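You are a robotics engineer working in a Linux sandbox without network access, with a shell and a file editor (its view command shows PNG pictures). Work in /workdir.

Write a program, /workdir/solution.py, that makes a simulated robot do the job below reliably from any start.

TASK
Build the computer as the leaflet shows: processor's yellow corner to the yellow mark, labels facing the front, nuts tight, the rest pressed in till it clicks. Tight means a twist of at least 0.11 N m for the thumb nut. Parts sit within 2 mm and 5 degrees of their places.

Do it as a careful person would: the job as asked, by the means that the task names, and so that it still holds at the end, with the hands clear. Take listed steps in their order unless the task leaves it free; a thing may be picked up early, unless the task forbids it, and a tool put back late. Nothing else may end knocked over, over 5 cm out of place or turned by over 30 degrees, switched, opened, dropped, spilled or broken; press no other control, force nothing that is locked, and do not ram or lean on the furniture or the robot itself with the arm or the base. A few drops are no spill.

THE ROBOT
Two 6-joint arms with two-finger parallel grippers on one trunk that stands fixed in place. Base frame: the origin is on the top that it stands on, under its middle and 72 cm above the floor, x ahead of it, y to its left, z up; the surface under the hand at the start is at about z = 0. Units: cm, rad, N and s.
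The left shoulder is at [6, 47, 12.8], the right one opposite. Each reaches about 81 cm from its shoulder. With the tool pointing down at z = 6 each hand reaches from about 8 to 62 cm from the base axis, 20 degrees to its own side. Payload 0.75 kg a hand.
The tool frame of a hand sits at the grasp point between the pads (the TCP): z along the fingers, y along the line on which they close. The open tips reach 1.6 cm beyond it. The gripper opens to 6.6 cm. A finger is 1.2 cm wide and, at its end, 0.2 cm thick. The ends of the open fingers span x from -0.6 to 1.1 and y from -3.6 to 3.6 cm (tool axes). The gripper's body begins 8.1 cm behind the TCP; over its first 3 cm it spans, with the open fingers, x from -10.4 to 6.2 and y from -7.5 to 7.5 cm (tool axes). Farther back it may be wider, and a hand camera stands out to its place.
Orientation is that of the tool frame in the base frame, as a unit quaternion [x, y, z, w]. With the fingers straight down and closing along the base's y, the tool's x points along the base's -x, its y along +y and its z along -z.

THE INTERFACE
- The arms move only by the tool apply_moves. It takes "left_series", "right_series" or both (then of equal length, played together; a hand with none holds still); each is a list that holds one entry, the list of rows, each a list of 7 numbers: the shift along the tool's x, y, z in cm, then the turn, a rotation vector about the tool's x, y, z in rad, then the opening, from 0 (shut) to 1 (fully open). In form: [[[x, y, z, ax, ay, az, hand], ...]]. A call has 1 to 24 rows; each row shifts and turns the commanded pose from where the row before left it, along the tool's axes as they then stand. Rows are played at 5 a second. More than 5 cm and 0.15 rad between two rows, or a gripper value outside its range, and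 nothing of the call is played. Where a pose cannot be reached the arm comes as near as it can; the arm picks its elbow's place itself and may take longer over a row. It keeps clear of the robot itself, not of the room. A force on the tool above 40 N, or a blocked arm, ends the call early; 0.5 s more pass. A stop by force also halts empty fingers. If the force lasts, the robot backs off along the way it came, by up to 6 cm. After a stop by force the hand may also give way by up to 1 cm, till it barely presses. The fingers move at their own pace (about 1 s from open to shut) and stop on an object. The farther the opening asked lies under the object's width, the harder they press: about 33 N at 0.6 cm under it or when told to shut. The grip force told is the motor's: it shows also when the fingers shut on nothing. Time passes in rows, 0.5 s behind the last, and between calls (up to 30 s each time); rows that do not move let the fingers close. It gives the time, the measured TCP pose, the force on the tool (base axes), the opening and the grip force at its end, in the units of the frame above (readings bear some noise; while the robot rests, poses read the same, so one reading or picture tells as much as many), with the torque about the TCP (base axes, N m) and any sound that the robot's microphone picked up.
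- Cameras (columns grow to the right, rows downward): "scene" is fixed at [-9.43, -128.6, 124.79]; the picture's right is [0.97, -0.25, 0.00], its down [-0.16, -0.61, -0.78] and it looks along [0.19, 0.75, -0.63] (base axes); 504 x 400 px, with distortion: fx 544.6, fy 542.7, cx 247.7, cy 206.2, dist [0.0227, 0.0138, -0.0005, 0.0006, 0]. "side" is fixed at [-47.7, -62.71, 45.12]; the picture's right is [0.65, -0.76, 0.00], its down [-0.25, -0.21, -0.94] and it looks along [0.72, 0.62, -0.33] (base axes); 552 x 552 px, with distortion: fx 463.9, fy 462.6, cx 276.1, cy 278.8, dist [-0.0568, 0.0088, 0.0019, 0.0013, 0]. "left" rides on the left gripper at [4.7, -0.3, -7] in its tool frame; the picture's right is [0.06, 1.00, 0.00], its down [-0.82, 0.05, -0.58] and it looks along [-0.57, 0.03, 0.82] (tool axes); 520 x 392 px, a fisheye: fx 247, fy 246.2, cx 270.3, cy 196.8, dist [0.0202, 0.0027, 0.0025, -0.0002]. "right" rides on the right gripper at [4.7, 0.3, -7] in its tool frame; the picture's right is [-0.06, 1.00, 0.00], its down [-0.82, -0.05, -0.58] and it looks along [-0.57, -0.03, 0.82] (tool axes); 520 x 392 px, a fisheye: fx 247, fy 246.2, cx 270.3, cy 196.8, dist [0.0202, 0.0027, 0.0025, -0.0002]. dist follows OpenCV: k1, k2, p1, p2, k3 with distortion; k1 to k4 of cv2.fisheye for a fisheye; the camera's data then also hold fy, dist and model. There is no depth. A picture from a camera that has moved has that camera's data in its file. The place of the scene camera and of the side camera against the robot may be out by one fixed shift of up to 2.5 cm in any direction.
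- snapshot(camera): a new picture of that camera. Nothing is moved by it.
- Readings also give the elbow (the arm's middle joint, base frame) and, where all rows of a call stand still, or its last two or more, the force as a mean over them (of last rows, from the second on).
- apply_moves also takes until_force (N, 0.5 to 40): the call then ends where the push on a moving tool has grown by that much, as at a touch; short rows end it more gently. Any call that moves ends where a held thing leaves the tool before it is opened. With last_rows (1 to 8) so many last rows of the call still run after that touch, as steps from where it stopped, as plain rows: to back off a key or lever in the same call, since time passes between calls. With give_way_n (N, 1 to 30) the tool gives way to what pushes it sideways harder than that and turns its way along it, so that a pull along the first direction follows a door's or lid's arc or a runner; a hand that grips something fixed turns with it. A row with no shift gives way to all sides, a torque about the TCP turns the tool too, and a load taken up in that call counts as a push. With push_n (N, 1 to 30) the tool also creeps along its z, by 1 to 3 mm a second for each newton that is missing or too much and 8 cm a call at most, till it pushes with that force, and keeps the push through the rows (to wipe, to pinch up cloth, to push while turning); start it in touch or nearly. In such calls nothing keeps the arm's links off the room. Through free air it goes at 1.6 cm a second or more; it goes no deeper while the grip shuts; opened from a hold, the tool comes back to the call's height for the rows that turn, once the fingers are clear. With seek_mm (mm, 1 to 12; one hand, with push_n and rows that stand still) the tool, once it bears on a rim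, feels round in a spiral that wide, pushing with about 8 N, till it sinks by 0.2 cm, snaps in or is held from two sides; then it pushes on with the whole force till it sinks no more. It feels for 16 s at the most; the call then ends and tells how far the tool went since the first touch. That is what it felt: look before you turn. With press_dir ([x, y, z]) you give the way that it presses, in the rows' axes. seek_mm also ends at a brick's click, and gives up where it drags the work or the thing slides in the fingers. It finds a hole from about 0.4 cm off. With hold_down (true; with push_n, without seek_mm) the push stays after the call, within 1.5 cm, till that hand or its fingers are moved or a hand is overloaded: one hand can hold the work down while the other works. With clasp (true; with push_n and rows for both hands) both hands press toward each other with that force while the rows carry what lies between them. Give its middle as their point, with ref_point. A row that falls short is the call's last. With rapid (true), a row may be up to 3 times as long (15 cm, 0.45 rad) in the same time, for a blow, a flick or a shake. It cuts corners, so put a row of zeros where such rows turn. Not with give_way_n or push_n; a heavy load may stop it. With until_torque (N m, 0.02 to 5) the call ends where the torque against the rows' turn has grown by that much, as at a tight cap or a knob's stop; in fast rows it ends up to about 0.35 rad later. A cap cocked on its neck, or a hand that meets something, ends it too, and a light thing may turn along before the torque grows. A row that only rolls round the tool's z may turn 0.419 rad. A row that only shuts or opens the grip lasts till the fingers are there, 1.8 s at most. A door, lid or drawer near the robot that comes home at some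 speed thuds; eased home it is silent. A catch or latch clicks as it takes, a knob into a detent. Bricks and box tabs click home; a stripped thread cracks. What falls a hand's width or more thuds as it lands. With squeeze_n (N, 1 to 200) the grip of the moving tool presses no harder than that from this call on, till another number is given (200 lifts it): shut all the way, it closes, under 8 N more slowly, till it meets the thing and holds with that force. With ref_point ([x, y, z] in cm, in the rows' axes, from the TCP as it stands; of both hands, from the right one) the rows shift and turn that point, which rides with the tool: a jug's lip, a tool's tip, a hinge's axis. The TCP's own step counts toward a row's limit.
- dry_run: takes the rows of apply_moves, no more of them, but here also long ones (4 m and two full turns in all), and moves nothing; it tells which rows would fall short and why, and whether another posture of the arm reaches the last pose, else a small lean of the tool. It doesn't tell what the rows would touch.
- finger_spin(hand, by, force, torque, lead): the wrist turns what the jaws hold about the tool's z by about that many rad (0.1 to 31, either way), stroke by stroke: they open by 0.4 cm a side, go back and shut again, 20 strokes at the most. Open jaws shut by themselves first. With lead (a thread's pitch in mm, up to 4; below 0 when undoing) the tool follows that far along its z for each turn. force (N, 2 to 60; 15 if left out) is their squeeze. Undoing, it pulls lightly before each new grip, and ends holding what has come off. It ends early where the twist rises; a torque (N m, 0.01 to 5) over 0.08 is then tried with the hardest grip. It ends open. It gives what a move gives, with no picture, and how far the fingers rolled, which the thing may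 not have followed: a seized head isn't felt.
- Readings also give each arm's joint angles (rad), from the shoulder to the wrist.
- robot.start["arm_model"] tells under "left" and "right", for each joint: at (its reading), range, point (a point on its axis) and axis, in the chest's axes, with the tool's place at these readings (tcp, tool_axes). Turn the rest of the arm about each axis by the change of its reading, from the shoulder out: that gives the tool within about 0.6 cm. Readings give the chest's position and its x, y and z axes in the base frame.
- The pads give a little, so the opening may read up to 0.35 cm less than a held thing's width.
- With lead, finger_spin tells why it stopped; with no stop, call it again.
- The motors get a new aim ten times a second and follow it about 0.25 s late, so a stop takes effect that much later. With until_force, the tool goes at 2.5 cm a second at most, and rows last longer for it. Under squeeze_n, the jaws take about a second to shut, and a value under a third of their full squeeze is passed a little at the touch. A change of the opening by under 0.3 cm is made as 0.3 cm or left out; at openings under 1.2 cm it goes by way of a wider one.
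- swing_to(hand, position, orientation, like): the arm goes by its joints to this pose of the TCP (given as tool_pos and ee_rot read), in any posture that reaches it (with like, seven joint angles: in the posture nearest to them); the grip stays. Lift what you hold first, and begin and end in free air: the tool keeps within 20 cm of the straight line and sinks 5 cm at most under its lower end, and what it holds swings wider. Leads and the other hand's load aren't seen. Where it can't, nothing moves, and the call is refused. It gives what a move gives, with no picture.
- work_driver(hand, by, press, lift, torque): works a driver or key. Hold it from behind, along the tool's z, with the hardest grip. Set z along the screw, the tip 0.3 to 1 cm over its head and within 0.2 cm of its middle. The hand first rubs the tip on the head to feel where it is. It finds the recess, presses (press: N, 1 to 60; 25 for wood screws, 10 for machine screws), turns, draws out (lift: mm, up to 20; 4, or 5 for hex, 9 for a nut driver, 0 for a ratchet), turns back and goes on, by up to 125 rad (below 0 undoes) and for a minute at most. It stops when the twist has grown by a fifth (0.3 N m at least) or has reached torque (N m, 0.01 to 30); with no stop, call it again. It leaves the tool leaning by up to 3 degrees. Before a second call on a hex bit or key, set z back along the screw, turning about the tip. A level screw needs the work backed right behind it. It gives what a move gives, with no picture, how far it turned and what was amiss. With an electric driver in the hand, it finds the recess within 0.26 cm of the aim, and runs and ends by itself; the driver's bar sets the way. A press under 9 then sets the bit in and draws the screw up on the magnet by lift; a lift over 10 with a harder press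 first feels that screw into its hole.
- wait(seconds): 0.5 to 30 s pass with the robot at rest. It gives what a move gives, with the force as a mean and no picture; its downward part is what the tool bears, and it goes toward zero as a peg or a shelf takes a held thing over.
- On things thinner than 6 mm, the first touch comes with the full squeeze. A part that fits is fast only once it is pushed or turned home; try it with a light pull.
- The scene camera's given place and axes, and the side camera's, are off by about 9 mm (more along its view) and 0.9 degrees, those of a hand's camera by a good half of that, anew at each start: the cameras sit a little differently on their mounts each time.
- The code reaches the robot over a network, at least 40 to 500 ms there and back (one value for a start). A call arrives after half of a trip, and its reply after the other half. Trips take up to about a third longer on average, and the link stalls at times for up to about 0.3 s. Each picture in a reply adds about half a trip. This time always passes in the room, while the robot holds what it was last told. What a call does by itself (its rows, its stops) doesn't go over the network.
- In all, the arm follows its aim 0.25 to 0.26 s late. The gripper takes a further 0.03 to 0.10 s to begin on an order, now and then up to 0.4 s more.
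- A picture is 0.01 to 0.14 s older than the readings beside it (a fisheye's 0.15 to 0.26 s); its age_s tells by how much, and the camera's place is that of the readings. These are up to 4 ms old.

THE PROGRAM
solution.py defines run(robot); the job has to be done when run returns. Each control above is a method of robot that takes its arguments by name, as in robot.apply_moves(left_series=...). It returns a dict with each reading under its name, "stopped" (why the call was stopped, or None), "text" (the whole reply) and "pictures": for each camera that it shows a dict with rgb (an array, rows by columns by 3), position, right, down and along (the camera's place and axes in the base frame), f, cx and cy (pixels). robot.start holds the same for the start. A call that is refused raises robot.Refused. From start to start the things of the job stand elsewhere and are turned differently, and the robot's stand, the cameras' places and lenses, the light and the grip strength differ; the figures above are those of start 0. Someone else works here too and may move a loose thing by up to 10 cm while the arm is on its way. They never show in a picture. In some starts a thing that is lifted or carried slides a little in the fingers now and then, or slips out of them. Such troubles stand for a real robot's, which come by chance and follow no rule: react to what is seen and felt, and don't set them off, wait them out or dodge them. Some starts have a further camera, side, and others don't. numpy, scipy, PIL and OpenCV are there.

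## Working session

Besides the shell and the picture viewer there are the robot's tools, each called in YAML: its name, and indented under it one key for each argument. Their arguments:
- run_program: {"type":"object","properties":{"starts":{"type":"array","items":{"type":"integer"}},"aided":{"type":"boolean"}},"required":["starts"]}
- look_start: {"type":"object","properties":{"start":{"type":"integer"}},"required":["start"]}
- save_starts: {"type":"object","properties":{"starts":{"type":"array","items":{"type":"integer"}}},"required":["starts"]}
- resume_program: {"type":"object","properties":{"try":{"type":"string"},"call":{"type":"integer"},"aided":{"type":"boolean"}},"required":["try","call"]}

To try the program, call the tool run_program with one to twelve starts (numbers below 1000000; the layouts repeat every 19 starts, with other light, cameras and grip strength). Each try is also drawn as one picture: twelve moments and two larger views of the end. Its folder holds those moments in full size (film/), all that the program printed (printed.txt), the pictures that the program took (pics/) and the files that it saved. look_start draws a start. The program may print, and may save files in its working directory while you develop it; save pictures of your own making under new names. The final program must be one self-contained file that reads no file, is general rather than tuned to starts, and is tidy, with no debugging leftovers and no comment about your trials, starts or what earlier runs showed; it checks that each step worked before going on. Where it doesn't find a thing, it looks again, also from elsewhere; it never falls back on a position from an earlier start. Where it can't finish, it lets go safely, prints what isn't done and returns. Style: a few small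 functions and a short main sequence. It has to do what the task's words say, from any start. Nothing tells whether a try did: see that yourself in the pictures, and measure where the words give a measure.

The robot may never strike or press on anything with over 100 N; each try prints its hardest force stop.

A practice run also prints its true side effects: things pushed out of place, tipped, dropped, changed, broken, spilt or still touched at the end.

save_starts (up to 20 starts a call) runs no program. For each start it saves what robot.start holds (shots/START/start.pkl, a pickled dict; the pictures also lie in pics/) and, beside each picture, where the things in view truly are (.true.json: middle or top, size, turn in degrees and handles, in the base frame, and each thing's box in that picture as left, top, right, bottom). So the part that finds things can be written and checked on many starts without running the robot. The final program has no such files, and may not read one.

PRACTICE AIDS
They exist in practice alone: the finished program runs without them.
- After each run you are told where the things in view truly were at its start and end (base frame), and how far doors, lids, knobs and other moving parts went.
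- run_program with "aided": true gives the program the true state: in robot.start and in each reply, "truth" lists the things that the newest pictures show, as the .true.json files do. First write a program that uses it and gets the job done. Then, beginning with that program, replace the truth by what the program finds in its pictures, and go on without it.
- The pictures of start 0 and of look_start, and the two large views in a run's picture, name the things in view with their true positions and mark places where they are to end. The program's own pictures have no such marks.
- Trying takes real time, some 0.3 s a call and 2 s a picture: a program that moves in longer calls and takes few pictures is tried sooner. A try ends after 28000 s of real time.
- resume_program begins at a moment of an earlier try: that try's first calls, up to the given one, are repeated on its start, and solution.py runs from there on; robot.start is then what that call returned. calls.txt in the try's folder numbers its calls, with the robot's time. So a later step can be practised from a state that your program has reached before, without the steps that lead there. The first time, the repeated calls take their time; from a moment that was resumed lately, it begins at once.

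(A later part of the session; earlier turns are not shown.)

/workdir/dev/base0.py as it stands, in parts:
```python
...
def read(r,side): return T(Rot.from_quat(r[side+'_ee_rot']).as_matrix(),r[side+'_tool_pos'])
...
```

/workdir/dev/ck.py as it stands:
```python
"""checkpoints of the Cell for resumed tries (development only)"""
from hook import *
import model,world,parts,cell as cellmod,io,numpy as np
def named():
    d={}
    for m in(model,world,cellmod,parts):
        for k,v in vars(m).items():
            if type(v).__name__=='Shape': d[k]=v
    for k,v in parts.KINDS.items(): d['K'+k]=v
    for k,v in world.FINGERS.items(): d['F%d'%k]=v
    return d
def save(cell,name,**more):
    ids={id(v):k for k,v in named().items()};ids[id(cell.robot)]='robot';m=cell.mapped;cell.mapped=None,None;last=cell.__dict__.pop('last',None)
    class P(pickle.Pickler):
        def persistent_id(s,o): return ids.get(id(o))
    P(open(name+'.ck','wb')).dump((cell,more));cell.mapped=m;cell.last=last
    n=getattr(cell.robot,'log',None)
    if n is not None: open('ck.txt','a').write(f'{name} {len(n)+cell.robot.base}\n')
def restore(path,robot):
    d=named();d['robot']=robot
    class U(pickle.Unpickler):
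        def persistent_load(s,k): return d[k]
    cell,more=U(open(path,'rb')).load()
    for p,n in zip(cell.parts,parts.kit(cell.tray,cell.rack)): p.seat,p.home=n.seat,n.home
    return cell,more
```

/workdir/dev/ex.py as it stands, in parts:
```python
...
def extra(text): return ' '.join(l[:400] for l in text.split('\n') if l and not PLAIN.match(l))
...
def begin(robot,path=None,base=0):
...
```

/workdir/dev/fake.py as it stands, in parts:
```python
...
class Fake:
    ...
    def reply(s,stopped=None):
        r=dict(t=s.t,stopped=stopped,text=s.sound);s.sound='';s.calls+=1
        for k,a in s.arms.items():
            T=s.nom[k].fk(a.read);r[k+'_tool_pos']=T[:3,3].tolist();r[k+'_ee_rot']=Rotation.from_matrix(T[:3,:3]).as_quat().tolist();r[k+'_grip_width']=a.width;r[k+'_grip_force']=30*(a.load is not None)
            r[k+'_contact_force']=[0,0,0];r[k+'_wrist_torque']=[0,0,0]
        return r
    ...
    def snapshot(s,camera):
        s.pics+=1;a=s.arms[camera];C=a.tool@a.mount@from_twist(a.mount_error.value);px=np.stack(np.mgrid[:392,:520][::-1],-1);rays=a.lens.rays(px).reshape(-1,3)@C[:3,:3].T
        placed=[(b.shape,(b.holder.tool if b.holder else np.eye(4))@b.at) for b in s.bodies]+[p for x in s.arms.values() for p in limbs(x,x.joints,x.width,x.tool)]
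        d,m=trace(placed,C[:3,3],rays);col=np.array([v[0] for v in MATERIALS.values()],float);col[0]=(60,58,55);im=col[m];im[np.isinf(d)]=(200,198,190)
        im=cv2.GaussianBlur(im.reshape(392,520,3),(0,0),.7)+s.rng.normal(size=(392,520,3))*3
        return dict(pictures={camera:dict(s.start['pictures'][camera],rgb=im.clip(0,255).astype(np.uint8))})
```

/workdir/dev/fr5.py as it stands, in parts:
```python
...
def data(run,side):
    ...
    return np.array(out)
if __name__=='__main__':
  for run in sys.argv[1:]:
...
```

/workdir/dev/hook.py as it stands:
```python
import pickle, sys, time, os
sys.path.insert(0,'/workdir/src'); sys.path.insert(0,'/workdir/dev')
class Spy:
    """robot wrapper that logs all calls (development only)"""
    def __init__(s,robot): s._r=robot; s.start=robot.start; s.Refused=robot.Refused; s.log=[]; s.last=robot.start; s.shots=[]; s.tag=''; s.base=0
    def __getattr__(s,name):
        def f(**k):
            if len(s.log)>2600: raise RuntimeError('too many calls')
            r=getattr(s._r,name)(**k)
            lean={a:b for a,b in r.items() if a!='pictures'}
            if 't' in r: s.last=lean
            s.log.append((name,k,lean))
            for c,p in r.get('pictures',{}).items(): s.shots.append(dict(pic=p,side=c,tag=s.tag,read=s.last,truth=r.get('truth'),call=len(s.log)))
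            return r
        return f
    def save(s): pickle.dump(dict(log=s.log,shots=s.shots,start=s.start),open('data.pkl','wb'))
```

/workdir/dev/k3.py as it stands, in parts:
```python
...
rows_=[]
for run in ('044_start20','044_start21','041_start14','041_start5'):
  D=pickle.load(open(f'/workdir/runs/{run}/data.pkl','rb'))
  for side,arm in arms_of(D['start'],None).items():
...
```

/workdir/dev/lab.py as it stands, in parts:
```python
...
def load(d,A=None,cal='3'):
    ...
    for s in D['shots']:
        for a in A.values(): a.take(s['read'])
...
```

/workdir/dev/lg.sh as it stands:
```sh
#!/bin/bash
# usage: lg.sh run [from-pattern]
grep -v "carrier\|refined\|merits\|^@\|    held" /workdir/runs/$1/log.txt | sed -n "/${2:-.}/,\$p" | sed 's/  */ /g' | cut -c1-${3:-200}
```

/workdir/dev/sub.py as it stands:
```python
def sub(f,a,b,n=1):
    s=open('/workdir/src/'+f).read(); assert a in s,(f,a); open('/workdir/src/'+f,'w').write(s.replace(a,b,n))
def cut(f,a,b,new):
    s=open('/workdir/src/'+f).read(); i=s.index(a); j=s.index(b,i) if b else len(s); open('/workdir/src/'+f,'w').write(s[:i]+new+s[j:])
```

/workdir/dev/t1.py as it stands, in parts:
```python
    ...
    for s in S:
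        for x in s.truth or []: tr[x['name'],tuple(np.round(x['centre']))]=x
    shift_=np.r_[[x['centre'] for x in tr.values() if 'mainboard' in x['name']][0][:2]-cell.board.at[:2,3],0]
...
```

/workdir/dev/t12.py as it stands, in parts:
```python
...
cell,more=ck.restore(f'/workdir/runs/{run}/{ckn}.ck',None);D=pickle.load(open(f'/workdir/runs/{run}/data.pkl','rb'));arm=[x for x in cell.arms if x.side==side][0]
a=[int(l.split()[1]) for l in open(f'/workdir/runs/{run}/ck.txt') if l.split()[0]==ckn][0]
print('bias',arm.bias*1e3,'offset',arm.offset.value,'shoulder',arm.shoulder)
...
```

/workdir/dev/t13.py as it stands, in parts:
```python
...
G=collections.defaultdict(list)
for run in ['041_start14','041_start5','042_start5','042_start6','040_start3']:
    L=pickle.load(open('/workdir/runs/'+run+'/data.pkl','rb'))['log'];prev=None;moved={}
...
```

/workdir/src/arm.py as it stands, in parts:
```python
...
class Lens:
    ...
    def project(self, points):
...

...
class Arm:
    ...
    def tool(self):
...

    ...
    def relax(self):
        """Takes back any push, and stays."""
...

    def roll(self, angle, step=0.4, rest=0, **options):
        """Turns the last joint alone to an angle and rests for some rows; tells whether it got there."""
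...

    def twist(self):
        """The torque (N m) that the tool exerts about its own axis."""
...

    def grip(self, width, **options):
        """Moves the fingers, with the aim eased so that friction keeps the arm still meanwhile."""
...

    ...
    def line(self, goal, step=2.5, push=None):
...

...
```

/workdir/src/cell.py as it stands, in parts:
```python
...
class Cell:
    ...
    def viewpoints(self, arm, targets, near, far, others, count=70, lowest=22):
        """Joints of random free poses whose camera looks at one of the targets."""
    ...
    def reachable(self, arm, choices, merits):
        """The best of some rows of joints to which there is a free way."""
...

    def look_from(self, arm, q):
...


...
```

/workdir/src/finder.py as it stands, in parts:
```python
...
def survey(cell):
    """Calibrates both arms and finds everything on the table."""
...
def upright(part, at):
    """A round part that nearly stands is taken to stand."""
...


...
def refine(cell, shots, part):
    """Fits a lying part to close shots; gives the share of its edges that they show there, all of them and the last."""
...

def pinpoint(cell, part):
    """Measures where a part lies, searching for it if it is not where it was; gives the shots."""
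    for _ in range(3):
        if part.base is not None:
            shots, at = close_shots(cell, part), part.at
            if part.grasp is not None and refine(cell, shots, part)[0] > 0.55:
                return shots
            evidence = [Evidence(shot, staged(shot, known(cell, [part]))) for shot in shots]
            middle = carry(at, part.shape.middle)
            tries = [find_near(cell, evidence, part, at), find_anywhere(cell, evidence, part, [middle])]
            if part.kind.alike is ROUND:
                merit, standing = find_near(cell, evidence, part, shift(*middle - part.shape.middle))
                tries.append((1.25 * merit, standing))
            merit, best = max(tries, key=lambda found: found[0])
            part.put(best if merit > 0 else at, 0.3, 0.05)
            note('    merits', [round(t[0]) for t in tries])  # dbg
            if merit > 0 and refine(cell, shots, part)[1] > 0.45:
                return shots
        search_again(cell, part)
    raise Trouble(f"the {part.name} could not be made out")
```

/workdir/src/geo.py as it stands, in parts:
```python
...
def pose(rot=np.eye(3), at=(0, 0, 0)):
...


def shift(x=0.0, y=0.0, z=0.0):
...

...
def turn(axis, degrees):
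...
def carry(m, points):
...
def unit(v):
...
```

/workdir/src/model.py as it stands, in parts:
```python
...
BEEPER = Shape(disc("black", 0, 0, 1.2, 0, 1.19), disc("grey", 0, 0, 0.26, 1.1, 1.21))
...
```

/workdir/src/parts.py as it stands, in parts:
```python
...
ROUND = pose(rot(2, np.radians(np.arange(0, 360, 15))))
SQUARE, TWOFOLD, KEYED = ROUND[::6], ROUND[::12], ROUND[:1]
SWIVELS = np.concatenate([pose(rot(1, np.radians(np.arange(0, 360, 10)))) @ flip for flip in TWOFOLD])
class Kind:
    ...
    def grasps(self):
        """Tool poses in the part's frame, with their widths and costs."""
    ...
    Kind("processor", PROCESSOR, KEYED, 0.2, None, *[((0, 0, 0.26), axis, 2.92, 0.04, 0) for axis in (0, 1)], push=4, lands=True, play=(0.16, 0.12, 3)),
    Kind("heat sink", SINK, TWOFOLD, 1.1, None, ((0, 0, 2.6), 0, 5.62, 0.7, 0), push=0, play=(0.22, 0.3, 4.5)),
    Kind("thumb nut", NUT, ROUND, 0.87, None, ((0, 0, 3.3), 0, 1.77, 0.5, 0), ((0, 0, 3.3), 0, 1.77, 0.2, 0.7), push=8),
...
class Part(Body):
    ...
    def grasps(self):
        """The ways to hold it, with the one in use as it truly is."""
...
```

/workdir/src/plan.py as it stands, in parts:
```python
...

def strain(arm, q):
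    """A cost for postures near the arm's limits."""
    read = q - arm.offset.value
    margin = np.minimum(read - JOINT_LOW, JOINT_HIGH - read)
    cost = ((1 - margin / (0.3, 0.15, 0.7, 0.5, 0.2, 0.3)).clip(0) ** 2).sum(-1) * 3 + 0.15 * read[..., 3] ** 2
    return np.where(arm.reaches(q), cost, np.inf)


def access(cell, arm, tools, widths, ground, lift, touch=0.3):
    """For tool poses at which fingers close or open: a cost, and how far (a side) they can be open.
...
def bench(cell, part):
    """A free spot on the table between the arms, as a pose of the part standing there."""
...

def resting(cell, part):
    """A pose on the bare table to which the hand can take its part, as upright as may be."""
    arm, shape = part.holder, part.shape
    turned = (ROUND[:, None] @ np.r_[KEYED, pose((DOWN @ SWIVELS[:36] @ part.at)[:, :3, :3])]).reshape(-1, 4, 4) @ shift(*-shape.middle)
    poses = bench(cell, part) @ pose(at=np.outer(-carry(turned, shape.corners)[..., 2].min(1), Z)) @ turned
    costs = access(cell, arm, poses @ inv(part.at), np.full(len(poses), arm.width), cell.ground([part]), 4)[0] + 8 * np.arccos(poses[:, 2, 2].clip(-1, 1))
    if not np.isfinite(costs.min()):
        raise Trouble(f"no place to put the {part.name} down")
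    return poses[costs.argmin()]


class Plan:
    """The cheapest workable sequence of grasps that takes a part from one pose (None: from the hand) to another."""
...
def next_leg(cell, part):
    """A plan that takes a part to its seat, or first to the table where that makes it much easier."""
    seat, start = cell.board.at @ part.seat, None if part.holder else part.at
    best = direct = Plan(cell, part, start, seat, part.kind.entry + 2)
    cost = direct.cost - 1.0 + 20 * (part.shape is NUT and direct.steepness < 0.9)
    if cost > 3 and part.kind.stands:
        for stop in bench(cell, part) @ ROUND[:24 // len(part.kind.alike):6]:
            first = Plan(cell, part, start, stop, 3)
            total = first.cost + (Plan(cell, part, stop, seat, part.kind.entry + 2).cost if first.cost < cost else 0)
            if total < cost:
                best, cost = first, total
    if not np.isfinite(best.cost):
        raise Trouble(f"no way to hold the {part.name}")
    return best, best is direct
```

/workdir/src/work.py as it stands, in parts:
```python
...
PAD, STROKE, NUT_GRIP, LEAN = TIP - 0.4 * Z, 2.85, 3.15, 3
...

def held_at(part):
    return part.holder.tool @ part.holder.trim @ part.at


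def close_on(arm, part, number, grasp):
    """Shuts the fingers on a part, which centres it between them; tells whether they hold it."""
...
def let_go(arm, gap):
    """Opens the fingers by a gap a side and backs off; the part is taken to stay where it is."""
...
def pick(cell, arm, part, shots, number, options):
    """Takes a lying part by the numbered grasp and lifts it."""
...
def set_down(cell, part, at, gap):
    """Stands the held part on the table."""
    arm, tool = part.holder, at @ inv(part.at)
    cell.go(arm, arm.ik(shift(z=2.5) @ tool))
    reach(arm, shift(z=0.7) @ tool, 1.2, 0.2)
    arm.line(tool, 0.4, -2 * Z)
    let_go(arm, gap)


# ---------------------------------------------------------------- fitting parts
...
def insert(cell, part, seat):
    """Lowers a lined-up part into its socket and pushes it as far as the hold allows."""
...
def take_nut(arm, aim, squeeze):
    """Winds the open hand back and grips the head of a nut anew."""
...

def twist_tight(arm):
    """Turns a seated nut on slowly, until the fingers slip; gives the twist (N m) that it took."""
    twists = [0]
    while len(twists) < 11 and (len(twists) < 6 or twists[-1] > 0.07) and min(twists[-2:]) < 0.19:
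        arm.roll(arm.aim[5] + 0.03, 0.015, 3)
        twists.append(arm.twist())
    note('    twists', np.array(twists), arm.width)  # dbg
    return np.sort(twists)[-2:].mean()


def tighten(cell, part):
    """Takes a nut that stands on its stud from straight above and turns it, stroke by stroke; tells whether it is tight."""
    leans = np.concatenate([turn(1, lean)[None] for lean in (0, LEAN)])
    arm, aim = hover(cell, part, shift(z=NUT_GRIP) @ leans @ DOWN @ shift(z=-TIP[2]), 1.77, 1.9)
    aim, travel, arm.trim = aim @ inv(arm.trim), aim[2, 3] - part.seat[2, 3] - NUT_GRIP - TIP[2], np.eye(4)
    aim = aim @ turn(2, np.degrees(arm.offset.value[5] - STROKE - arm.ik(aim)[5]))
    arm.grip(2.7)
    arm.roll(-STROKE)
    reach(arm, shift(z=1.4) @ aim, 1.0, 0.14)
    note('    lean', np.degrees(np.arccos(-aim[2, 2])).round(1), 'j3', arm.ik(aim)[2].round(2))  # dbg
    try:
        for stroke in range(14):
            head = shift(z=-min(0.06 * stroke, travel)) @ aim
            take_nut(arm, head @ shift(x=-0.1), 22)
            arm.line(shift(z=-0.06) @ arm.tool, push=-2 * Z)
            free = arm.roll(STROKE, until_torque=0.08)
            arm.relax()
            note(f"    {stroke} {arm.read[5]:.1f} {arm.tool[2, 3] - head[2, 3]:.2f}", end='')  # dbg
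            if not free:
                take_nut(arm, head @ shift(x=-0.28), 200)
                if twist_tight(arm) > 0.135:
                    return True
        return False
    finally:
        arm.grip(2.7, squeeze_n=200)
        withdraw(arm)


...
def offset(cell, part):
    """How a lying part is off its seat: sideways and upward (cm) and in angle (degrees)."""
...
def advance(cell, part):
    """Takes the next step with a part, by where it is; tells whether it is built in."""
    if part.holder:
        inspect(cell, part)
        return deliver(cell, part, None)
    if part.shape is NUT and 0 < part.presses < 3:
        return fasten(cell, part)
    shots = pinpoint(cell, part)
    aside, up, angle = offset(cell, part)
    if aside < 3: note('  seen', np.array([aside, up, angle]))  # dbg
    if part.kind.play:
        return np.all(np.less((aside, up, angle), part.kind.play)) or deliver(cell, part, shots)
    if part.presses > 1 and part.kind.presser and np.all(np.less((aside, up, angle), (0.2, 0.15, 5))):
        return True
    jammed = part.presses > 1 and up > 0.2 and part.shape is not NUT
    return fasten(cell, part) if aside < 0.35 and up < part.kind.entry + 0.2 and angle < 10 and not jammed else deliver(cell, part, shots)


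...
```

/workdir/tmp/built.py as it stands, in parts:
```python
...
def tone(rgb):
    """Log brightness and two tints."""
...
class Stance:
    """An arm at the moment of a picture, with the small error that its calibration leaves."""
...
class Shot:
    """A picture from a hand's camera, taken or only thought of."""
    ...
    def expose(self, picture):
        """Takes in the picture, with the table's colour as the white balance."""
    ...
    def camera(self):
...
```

View /workdir/runs/046_start22/film.png

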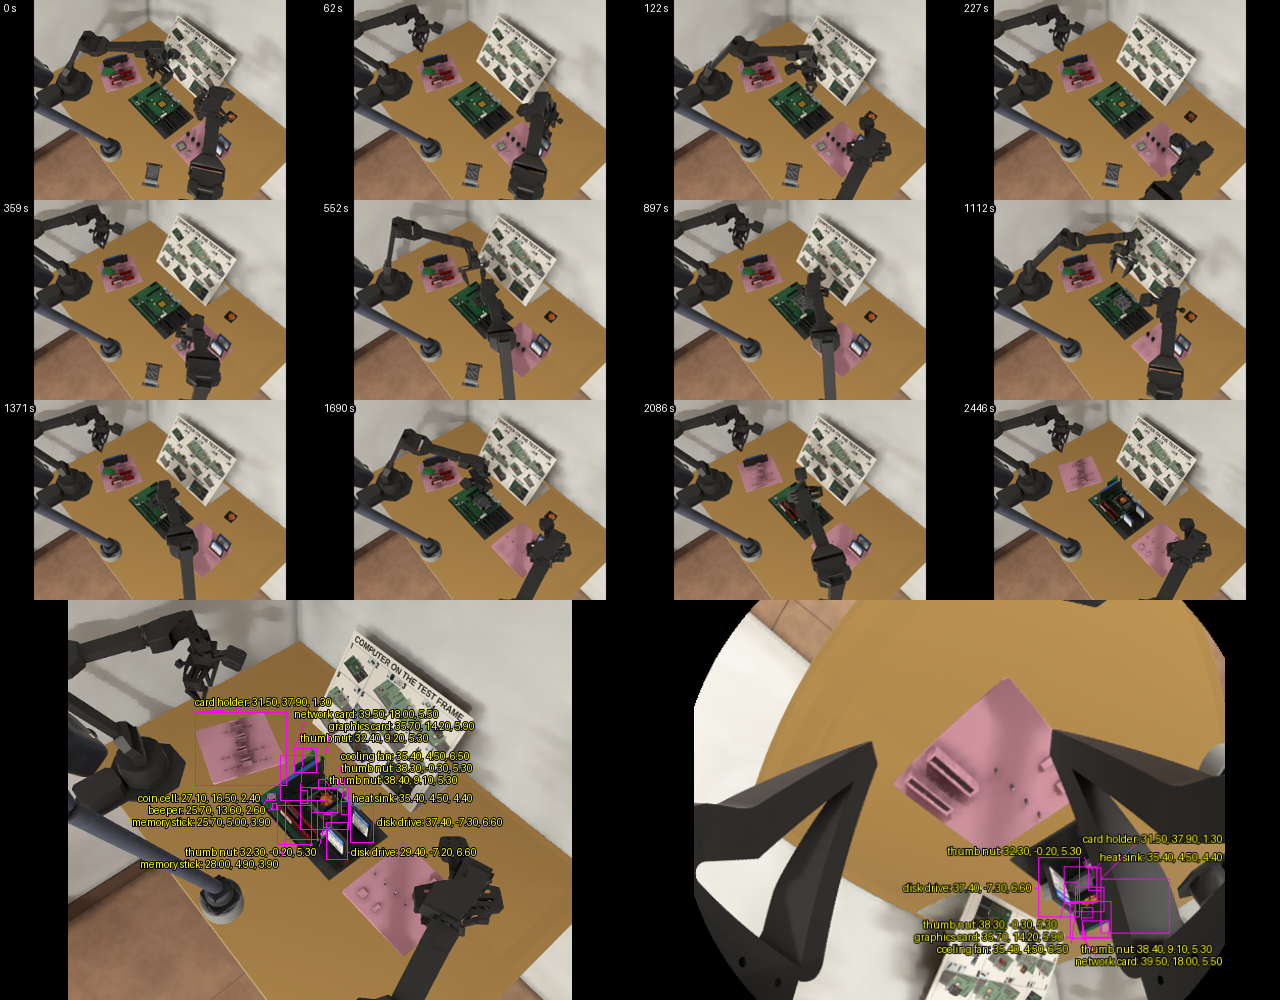

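```bash
cd /workdir; grep -n "let4\|let5" runs/046_start2*/ck.txt; dev/lg.sh 046_start23 . 190 | grep twists | sed 's/.*twists//'; cat > solution.py <<'E'
import sys; sys.path.insert(0,'/workdir/dev')
from ex import *
import work
def run(robot):
    r,cell,more=begin(robot,'046_start23/let4',0);part=cell.parts[4];aims=[]
    def angle(arm):
        t=r.snapshot(camera=arm.side)['truth'];t=t if isinstance(t,list) else list(t.values())[0]
        n=[x for x in t if 'nut' in str(x.get('name')) and abs(x['middle'][1])<2 and x['middle'][0]>37]
        return (n[0].get('turn',n[0]),n[0]['middle'][2]) if n else None
    take=work.take_nut
    def spy(arm,aim,sq): aims.append(aim);take(arm,aim,sq)
    work.take_nut=spy
    def test(arm):
        print('start',angle(arm),arm.width);out=[]
        for i in range(16):
            arm.roll(arm.aim[5]+.03*(1+(i>7)),.015,3);out.append((round(arm.twist(),2),angle(arm)[0]))
        print(out,arm.width)
        arm.grip(2.7);out=[]
        for i in range(10): arm.roll(arm.aim[5]+.03,.015,3);out.append(round(arm.twist(),2))
        print('free',out)
        for t in(.11,.13,.15,.18,.22,.3):
            take(arm,aims[-1],200);a=arm.read[5];ok=arm.roll(arm.aim[5]+.7,.03,until_torque=t)
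            print(t,'stopped' if not ok else 'no stop',round(arm.read[5]-a,2),round(arm.twist(),2),arm.width,angle(arm),extra(arm.reply['text'])[-60:]);arm.relax()
        return 1
    work.twist_tight=test
    try: print(tighten(cell,part))
    except Exception: traceback.print_exc(limit=-3,file=sys.stdout)
    r.save()
E
python - <<'E'
import json,glob
print(json.load(open(glob.glob('/workdir/shots/3/pics/*right.true.json')[0])).__repr__()[:700])
E
```

```text
runs/046_start22/ck.txt:17:let4 487
runs/046_start22/ck.txt:20:let5 636
runs/046_start23/ck.txt:15:let4 437
runs/046_start23/ck.txt:18:let5 551
 [0. 0.1 0.13 0.13 0.12 0.13 0.1 0.16 0.13 0.12 0.09] 1.63
 [0. 0.16 0.14 0.15 0.14 0.2 0.13 0.2 0.2 ] 1.66
 [0. 0.08 0.05 0.06 0.2 0.16 0.14 0.16 0.16 0.21 0.21] 1.66
 [0. 0.16 0.11 0.11 0.12 0.14 0.17 0.16 0.18 0.19 0.24] 1.63
{'time_s': 0.0, 'things': [{'name': 'processor', 'centre': [27.3, -19.5, 1.5], 'size': [3.8, 3.8, 0.4], 'yaw': -10.0, 'tilt': 0, 'foot_top_z': [1.3, 1.7], 'box': [259, -4, 303, 34]}, {'name': 'heat sink', 'centre': [8.0, -21.2, 1.7], 'size': [10.8, 7.6, 3.4], 'yaw': 41.0, 'tilt': 0, 'foot_top_z': [0.0, 3.4], 'box': [257, -92, 275, -86]}, {'name': 'thumb nut', 'centre': [33.3, -17.5, 2.6], 'size': [1.8, 1.8, 4.0], 'yaw': -90.0, 'tilt': 0, 'foot_top_z': [0.6, 4.6], 'box': [292, 61, 313, 80]}, {'name': 'thumb nut', 'centre': [33.3, -21.0, 2.6], 'size': [1.8, 1.8, 4.0], 'yaw': -90.0, 'tilt': 0, 'foot_top_z': [0.6, 4.6], 'box': [256, 62, 276, 80]}, {'name': 'thumb nut', 'centre': [33.3, -24.5, 2.
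```

```bash
cd /workdir; python - <<'E'
s=open('solution.py').read()
s=s.replace("t=t if isinstance(t,list) else list(t.values())[0]","t=t if isinstance(t,list) else t['things']").replace("x['middle']","x['centre']").replace("(n[0].get('turn',n[0]),n[0]['middle'][2]) if n else None","(n[0]['yaw'],n[0]['centre'][2]) if n else (None,)")
open('solution.py','w').write(s)
E
python -c "import solution"
```

```text
(no output)
```

resume_program:
  try: "046_start23"
  call: 437
  aided: true

```text
start 23: the program ran to its end; ended at 984 s after 147 calls; force stops 0; side effects: none; picture: runs/047_start23/film.png
truly, at the start (base frame, cm): processor middle [25.0, -20.4, 1.5], turned -7.0 degrees; heat sink middle [28.4, -40.3, 1.8], turned -95.0 degrees; thumb nut middle [30.9, -18.0, 2.6], turned -87.0 degrees; thumb nut middle [31.1, -21.5, 2.6], turned -87.0 degrees; thumb nut middle [31.3, -25.0, 2.6], turned -87.0 degrees; thumb nut middle [31.5, -28.5, 2.6], turned -87.0 degrees; cooling fan middle [12.4, -19.4, 0.8], turned -57.0 degrees; memory stick middle [25.0, 35.6, 2.3], turned -23.0 degrees; memory stick middle [23.3, 31.4, 2.3], turned -23.0 degrees; graphics card middle [29.0, 44.9, 4.1], turned -113.0 degrees; network card middle [38.0, 36.5, 0.6], turned 26.0 degrees; disk drive middle [35.7, -32.3, 5.6], turned -87.0 degrees; disk drive middle [40.3, -32.0, 5.6], turned -87.0 degrees; coin cell middle [25.2, -25.2, 1.5], turned -87.0 degrees; beeper middle [49.1, -34.6, 0.6], turned 21.0 degrees; mainboard frame middle [33.8, 4.0, 2.5], turned -90.0 degrees
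truly, at the end (base frame, cm): processor middle [35.6, 4.6, 2.5], turned -90.0 degrees; heat sink middle [35.5, 4.7, 4.4], turned -90.0 degrees; thumb nut middle [31.2, -18.3, 2.6], turned -87.0 degrees; thumb nut middle [31.3, -21.8, 2.6], turned -87.0 degrees; thumb nut middle [31.6, -25.3, 2.6], turned -87.0 degrees; thumb nut middle [38.6, -0.1, 5.3], turned -12.0 degrees; cooling fan middle [12.4, -19.4, 0.8], turned -57.0 degrees; memory stick middle [25.0, 35.6, 2.3], turned -23.0 degrees; memory stick middle [23.3, 31.4, 2.3], turned -23.0 degrees; graphics card middle [29.0, 44.9, 4.1], turned -113.0 degrees; network card middle [38.0, 36.5, 0.6], turned 26.0 degrees; disk drive middle [36.0, -32.6, 5.6], turned -87.0 degrees; disk drive middle [40.5, -32.3, 5.6], turned -86.0 degrees; coin cell middle [27.2, 16.7, 2.4], turned 73.0 degrees; beeper middle [25.8, 13.7, 2.6], turned -145.0 degrees; mainboard frame middle [33.8, 3.9, 2.5], turned -90.0 degrees
replay off [np.float64(0.002), np.float64(0.002)]
start (11.0, 5.3) 1.66
[(np.float64(0.15), 11.0), (np.float64(0.11), 9.0), (np.float64(0.13), 7.0), (np.float64(0.14), 6.0), (np.float64(0.19), 4.0), (np.float64(0.16), 3.0), (np.float64(0.13), 1.0), (np.float64(0.15), 0.0), (np.float64(0.19), -3.0), (np.float64(0.2), -4.0), (np.float64(0.14), -4.0), (np.float64(0.11), -5.0), (np.float64(0.1), -5.0), (np.float64(0.13), -6.0), (np.float64(0.17), -6.0), (np.float64(0.2), -7.0)] 1.66
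free [np.float64(0.06), np.float64(0.05), np.float64(0.04), np.float64(0.04), np.float64(0.0), np.float64(0.01), np.float64(0.03), np.float64(0.01), np.float64(0.03), np.float64(0.06)]
0.11 stopped 0.02 -0.15 1.66 (-7.0, 5.3) the amount asked; the commanded pose is now the measured one
0.13 stopped 0.05 -0.15 1.66 (-7.0, 5.3) the amount asked; the commanded pose is now the measured one
0.15 stopped 0.35 -0.11 1.66 (-9.0, 5.3) the amount asked; the commanded pose is now the measured one
0.18 stopped 0.03 -0.16 1.66 (-8.0, 5.3) the amount asked; the commanded pose is now the measured one
0.22 stopped 0.43 -0.12 1.64 (-10.0, 5.3) the amount asked; the commanded pose is now the measured one
0.3 no stop 0.68 0.15 1.66 (-13.0, 5.3) 
True
```

```bash
cd /workdir/dev; cat > e.py <<'E'
from sub import *
cut('work.py','def twist_tight','def tighten','''def twist_tight(arm):
    """Turns a seated nut on slowly, till the fingers slip on it; gives the twist (N m) that it took, less the wrist's friction."""
    twists = []
    for _ in range(9):
        arm.roll(arm.aim[5] + 0.08, 0.03, 2)
        twists.append(arm.twist() - 0.035)
    note('    twists', np.array(twists), arm.width)  # dbg
    return np.sort(twists)[-3:].mean()


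''')
cut('work.py','''    try:
        for stroke''','''    finally:''','''    seated, firm = False, 0
    try:
        for stroke in range(18):
            head = shift(z=-min(0.06 * stroke, travel)) @ aim
            if seated:
                take_nut(arm, head @ shift(x=-0.28), 200)
                twist = twist_tight(arm)
                seated, firm = twist > 0.06, firm + (twist > 0.125)
                if firm == 2:
                    break
            else:
                take_nut(arm, head @ shift(x=-0.1), 22)
                arm.line(shift(z=-0.06) @ arm.tool, push=-2 * Z)
                seated = not arm.roll(STROKE, until_torque=0.08)
                arm.relax()
                note(f"    {stroke} {arm.read[5]:.1f} {arm.tool[2, 3] - head[2, 3]:.2f}", end='')  # dbg
        return seated
''')
sub('parts.py','5.62, 0.7, 0), push=0','5.62, 0.7, 0), push=4')
cut('plan.py','def resting','''    costs = access(cell, arm, poses @ inv''','''def on_bench(cell, part, turned):
    """The poses in which a part, turned as given, touches the bare table."""
    turned = pose(turned[..., :3, :3]).reshape(-1, 4, 4) @ shift(*-part.shape.middle)
    return bench(cell, part) @ pose(at=np.outer(-carry(turned, part.shape.corners)[..., 2].min(1), Z)) @ turned


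def resting(cell, part):
    """A pose on the bare table to which the hand can take its part, as upright as may be."""
    arm, poses = part.holder, on_bench(cell, part, ROUND[:, None] @ np.r_[KEYED, DOWN @ SWIVELS[:36] @ part.at])
''')
sub('plan.py','''        for stop in bench(cell, part) @ ROUND[:24 // len(part.kind.alike):6]:
            first = Plan(cell, part, start, stop, 3)
''','''        stops = [(stop, stop) for stop in on_bench(cell, part, ROUND[:24 // len(part.kind.alike):6])]
        lean = np.degrees(np.arccos(np.clip((held_at(part) if part.holder else part.at)[2, 2], -1, 1))) - 65
        if part.shape is BEEPER and lean > 0:
            stops = [(tipped, stops[0][0]) for tipped in on_bench(cell, part, ROUND[::4] @ turn(1, lean))]
        for release, stop in stops:
            first = Plan(cell, part, start, release, 3)
''')
sub('plan.py','''or first to the table where that makes it much easier."""''','''or first to the table where that makes it much easier.

    A beeper that has fallen over is let go there tipped so far that it comes to rest a quarter turn nearer to upright.
    """''')
sub('work.py','''def held_at(part):
    return part.holder.tool @ part.holder.trim @ part.at


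''','')
sub('plan.py','''def strain(arm, q):''','''def held_at(part):
    return part.holder.tool @ part.holder.trim @ part.at


def strain(arm, q):''')
sub('work.py','''    arm.line(tool, 0.4, -2 * Z)
    let_go(arm, gap)
''','''    arm.line(tool, 0.4, -2 * Z)
    let_go(arm, gap)
    part.grasp = part.grasp if at[2, 2] > 0.96 else None
''')
sub('finder.py','''def pinpoint(cell, part):''','''def dot_contrast(shot, at):
    """How much lighter than its rim the middle of the beeper's top is in a shot, if the beeper is at this pose."""
    points = np.r_[ROUND[::3, :3, 0] * 0.08, ROUND[::2, :3, 0] * 0.36] + BEEPER.high * Z
    tones = tone(cv2.remap(shot.rgb, shot.lens.project(carry(inv(shot.camera()[0]) @ at, points[None])), None, cv2.INTER_LINEAR))[0, :, 0]
    return tones[:8].max() - np.median(tones[8:])


def tell_ends(cell, part, shots):
    """Tells the beeper's top from its foot by the light dot on it, looking at each end that can be seen."""
    flips, arm = (np.eye(4), shift(z=BEEPER.high[2]) @ DOWN), shots[0].stances[shots[0].side].arm
    contrasts = []
    for flip in flips:
        facing = lambda cameras: unit(carry(inv(part.at @ flip), cameras[..., :3, 3]))[..., 2]
        if (part.at @ flip)[2, 2] > -0.5 and all(facing(shot.camera()[0]) < 0.6 for shot in shots):
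            choices = cell.viewpoints(arm, part.at[None, :3, 3], 12, 17, None, 400)
            shots = shots + [cell.look_from(arm, cell.reachable(arm, choices, facing(arm.fk(choices) @ arm.mount)))]
            refine(cell, shots, part)
        contrasts.append(max([dot_contrast(shot, part.at @ flip) for shot in shots if facing(shot.camera()[0]) > 0.45], default=0.15))
    note('    dot', np.array(contrasts), part.at[:3, 2])  # dbg
    part.put(part.at @ flips[np.argmax(contrasts)], 0.3, 0.05)


def pinpoint(cell, part):''')
sub('work.py','''    aside, up, angle = offset(cell, part)
    if aside < 3''','''    if part.shape is BEEPER and not part.presses:
        tell_ends(cell, part, shots)
    aside, up, angle = offset(cell, part)
    if aside < 3''')
E
python e.py; cat > t15.py <<'E'
from lab import *
from work import *
import ck
np.set_printoptions(linewidth=250,suppress=True,precision=2)
def shots_of(cell,D,a,b):
    out=[]
    for s in D['shots']:
        if a<s['call']<=b:
            for x in cell.arms: x.take(s['read'])
            out.append(Shot(s['side'],{x.side:Stance(x) for x in cell.arms}).expose(s['pic']))
    return out
def calls(run): return {l.split()[0]:int(l.split()[1]) for l in open(f'/workdir/runs/{run}/ck.txt')}
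if __name__=='__main__':
  flip=shift(z=1.21)@DOWN
  for run in('042_start5','044_start20','044_start21','046_start22','046_start23','042_start6'):
    cell,_=ck.restore(f'/workdir/runs/{run}/survey.ck',None);D=pickle.load(open(f'/workdir/runs/{run}/data.pkl','rb'));a=calls(run)['survey'];part=cell.parts[0]
    S=shots_of(cell,D,a,a+(10 if run!='042_start6' else 70))
    if run=='042_start6':
        c2,_=ck.restore(f'/workdir/runs/{run}/trouble0b.ck',None);part.put(c2.parts[0].at,.3,.05)
    refine(cell,S[:6],part);print(run,part.at[:3,2])
    for at in(part.at,part.at@flip):
        print('  ',[(round(float(f),2),round(float(dot_contrast(s,at)),2)) for s in S if (f:=unit(carry(inv(at),s.camera()[0][:3,3]))[2])>.3])
  t=time.time();p,final=next_leg(cell,part);print(p.cost,final,p.goal[:3,2:].T,np.degrees(np.arccos(p.steepness)),(p.pick.at[p.chain[0][1]]@part.kind.grasps[0][p.chain[0][1]])[:3,2],time.time()-t)
  part.put(shift(*part.at[:2,3])@flip,.3,.05);p,final=next_leg(cell,part);print(p.cost,final,p.goal[:3,2:].T,np.degrees(np.arccos(p.steepness)))
E
python t15.py
```

```text
042_start5 [-0.83 -0.55  0.03]
   []
   [(0.41, 0.01)]
044_start20 [-0.  0.  1.]
   [(0.9, 0.93), (0.68, 0.94)]
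   []
044_start21 [ 0.86 -0.15  0.5 ]
   [(0.69, 0.17)]
   []
046_start22 [ 0.44  0.89 -0.12]
   []
   [(0.49, -0.06)]
046_start23 [ 0.26 -0.13 -0.96]
   []
   [(0.99, 0.9), (0.86, 0.79)]
042_start6 [-1.   -0.01  0.06]
   []
   [(0.33, 0.32), (0.71, 0.71), (0.32, 0.22), (0.74, 0.24), (0.37, 0.28)]Traceback (most recent call last):
  File "/workdir/dev/t15.py", line 23, in <module>
    t=time.time();p,final=next_leg(cell,part);print(p.cost,final,p.goal[:3,2:].T,np.degrees(np.arccos(p.steepness)),(p.pick.at[p.chain[0][1]]@part.kind.grasps[0][p.chain[0][1]])[:3,2],time.time()-t)
                          ~~~~~~~~^^^^^^^^^^^
  File "/workdir/src/plan.py", line 151, in next_leg
    raise Trouble(f"no way to hold the {part.name}")
arm.Trouble: no way to hold the beeper
```

```bash
cd /workdir; ls; wc -l src/*.py
```

```text
dev
exp.py
mont.py
pics
runs
shots
solution.py
src
start0
summ.py
tmp
   207 src/arm.py
   155 src/cell.py
   261 src/finder.py
    87 src/geo.py
    55 src/model.py
    86 src/parts.py
   152 src/plan.py
   126 src/search.py
   119 src/solid.py
    57 src/space.py
    85 src/survey.py
   154 src/vision.py
   445 src/work.py
    93 src/world.py
  2082 total
```

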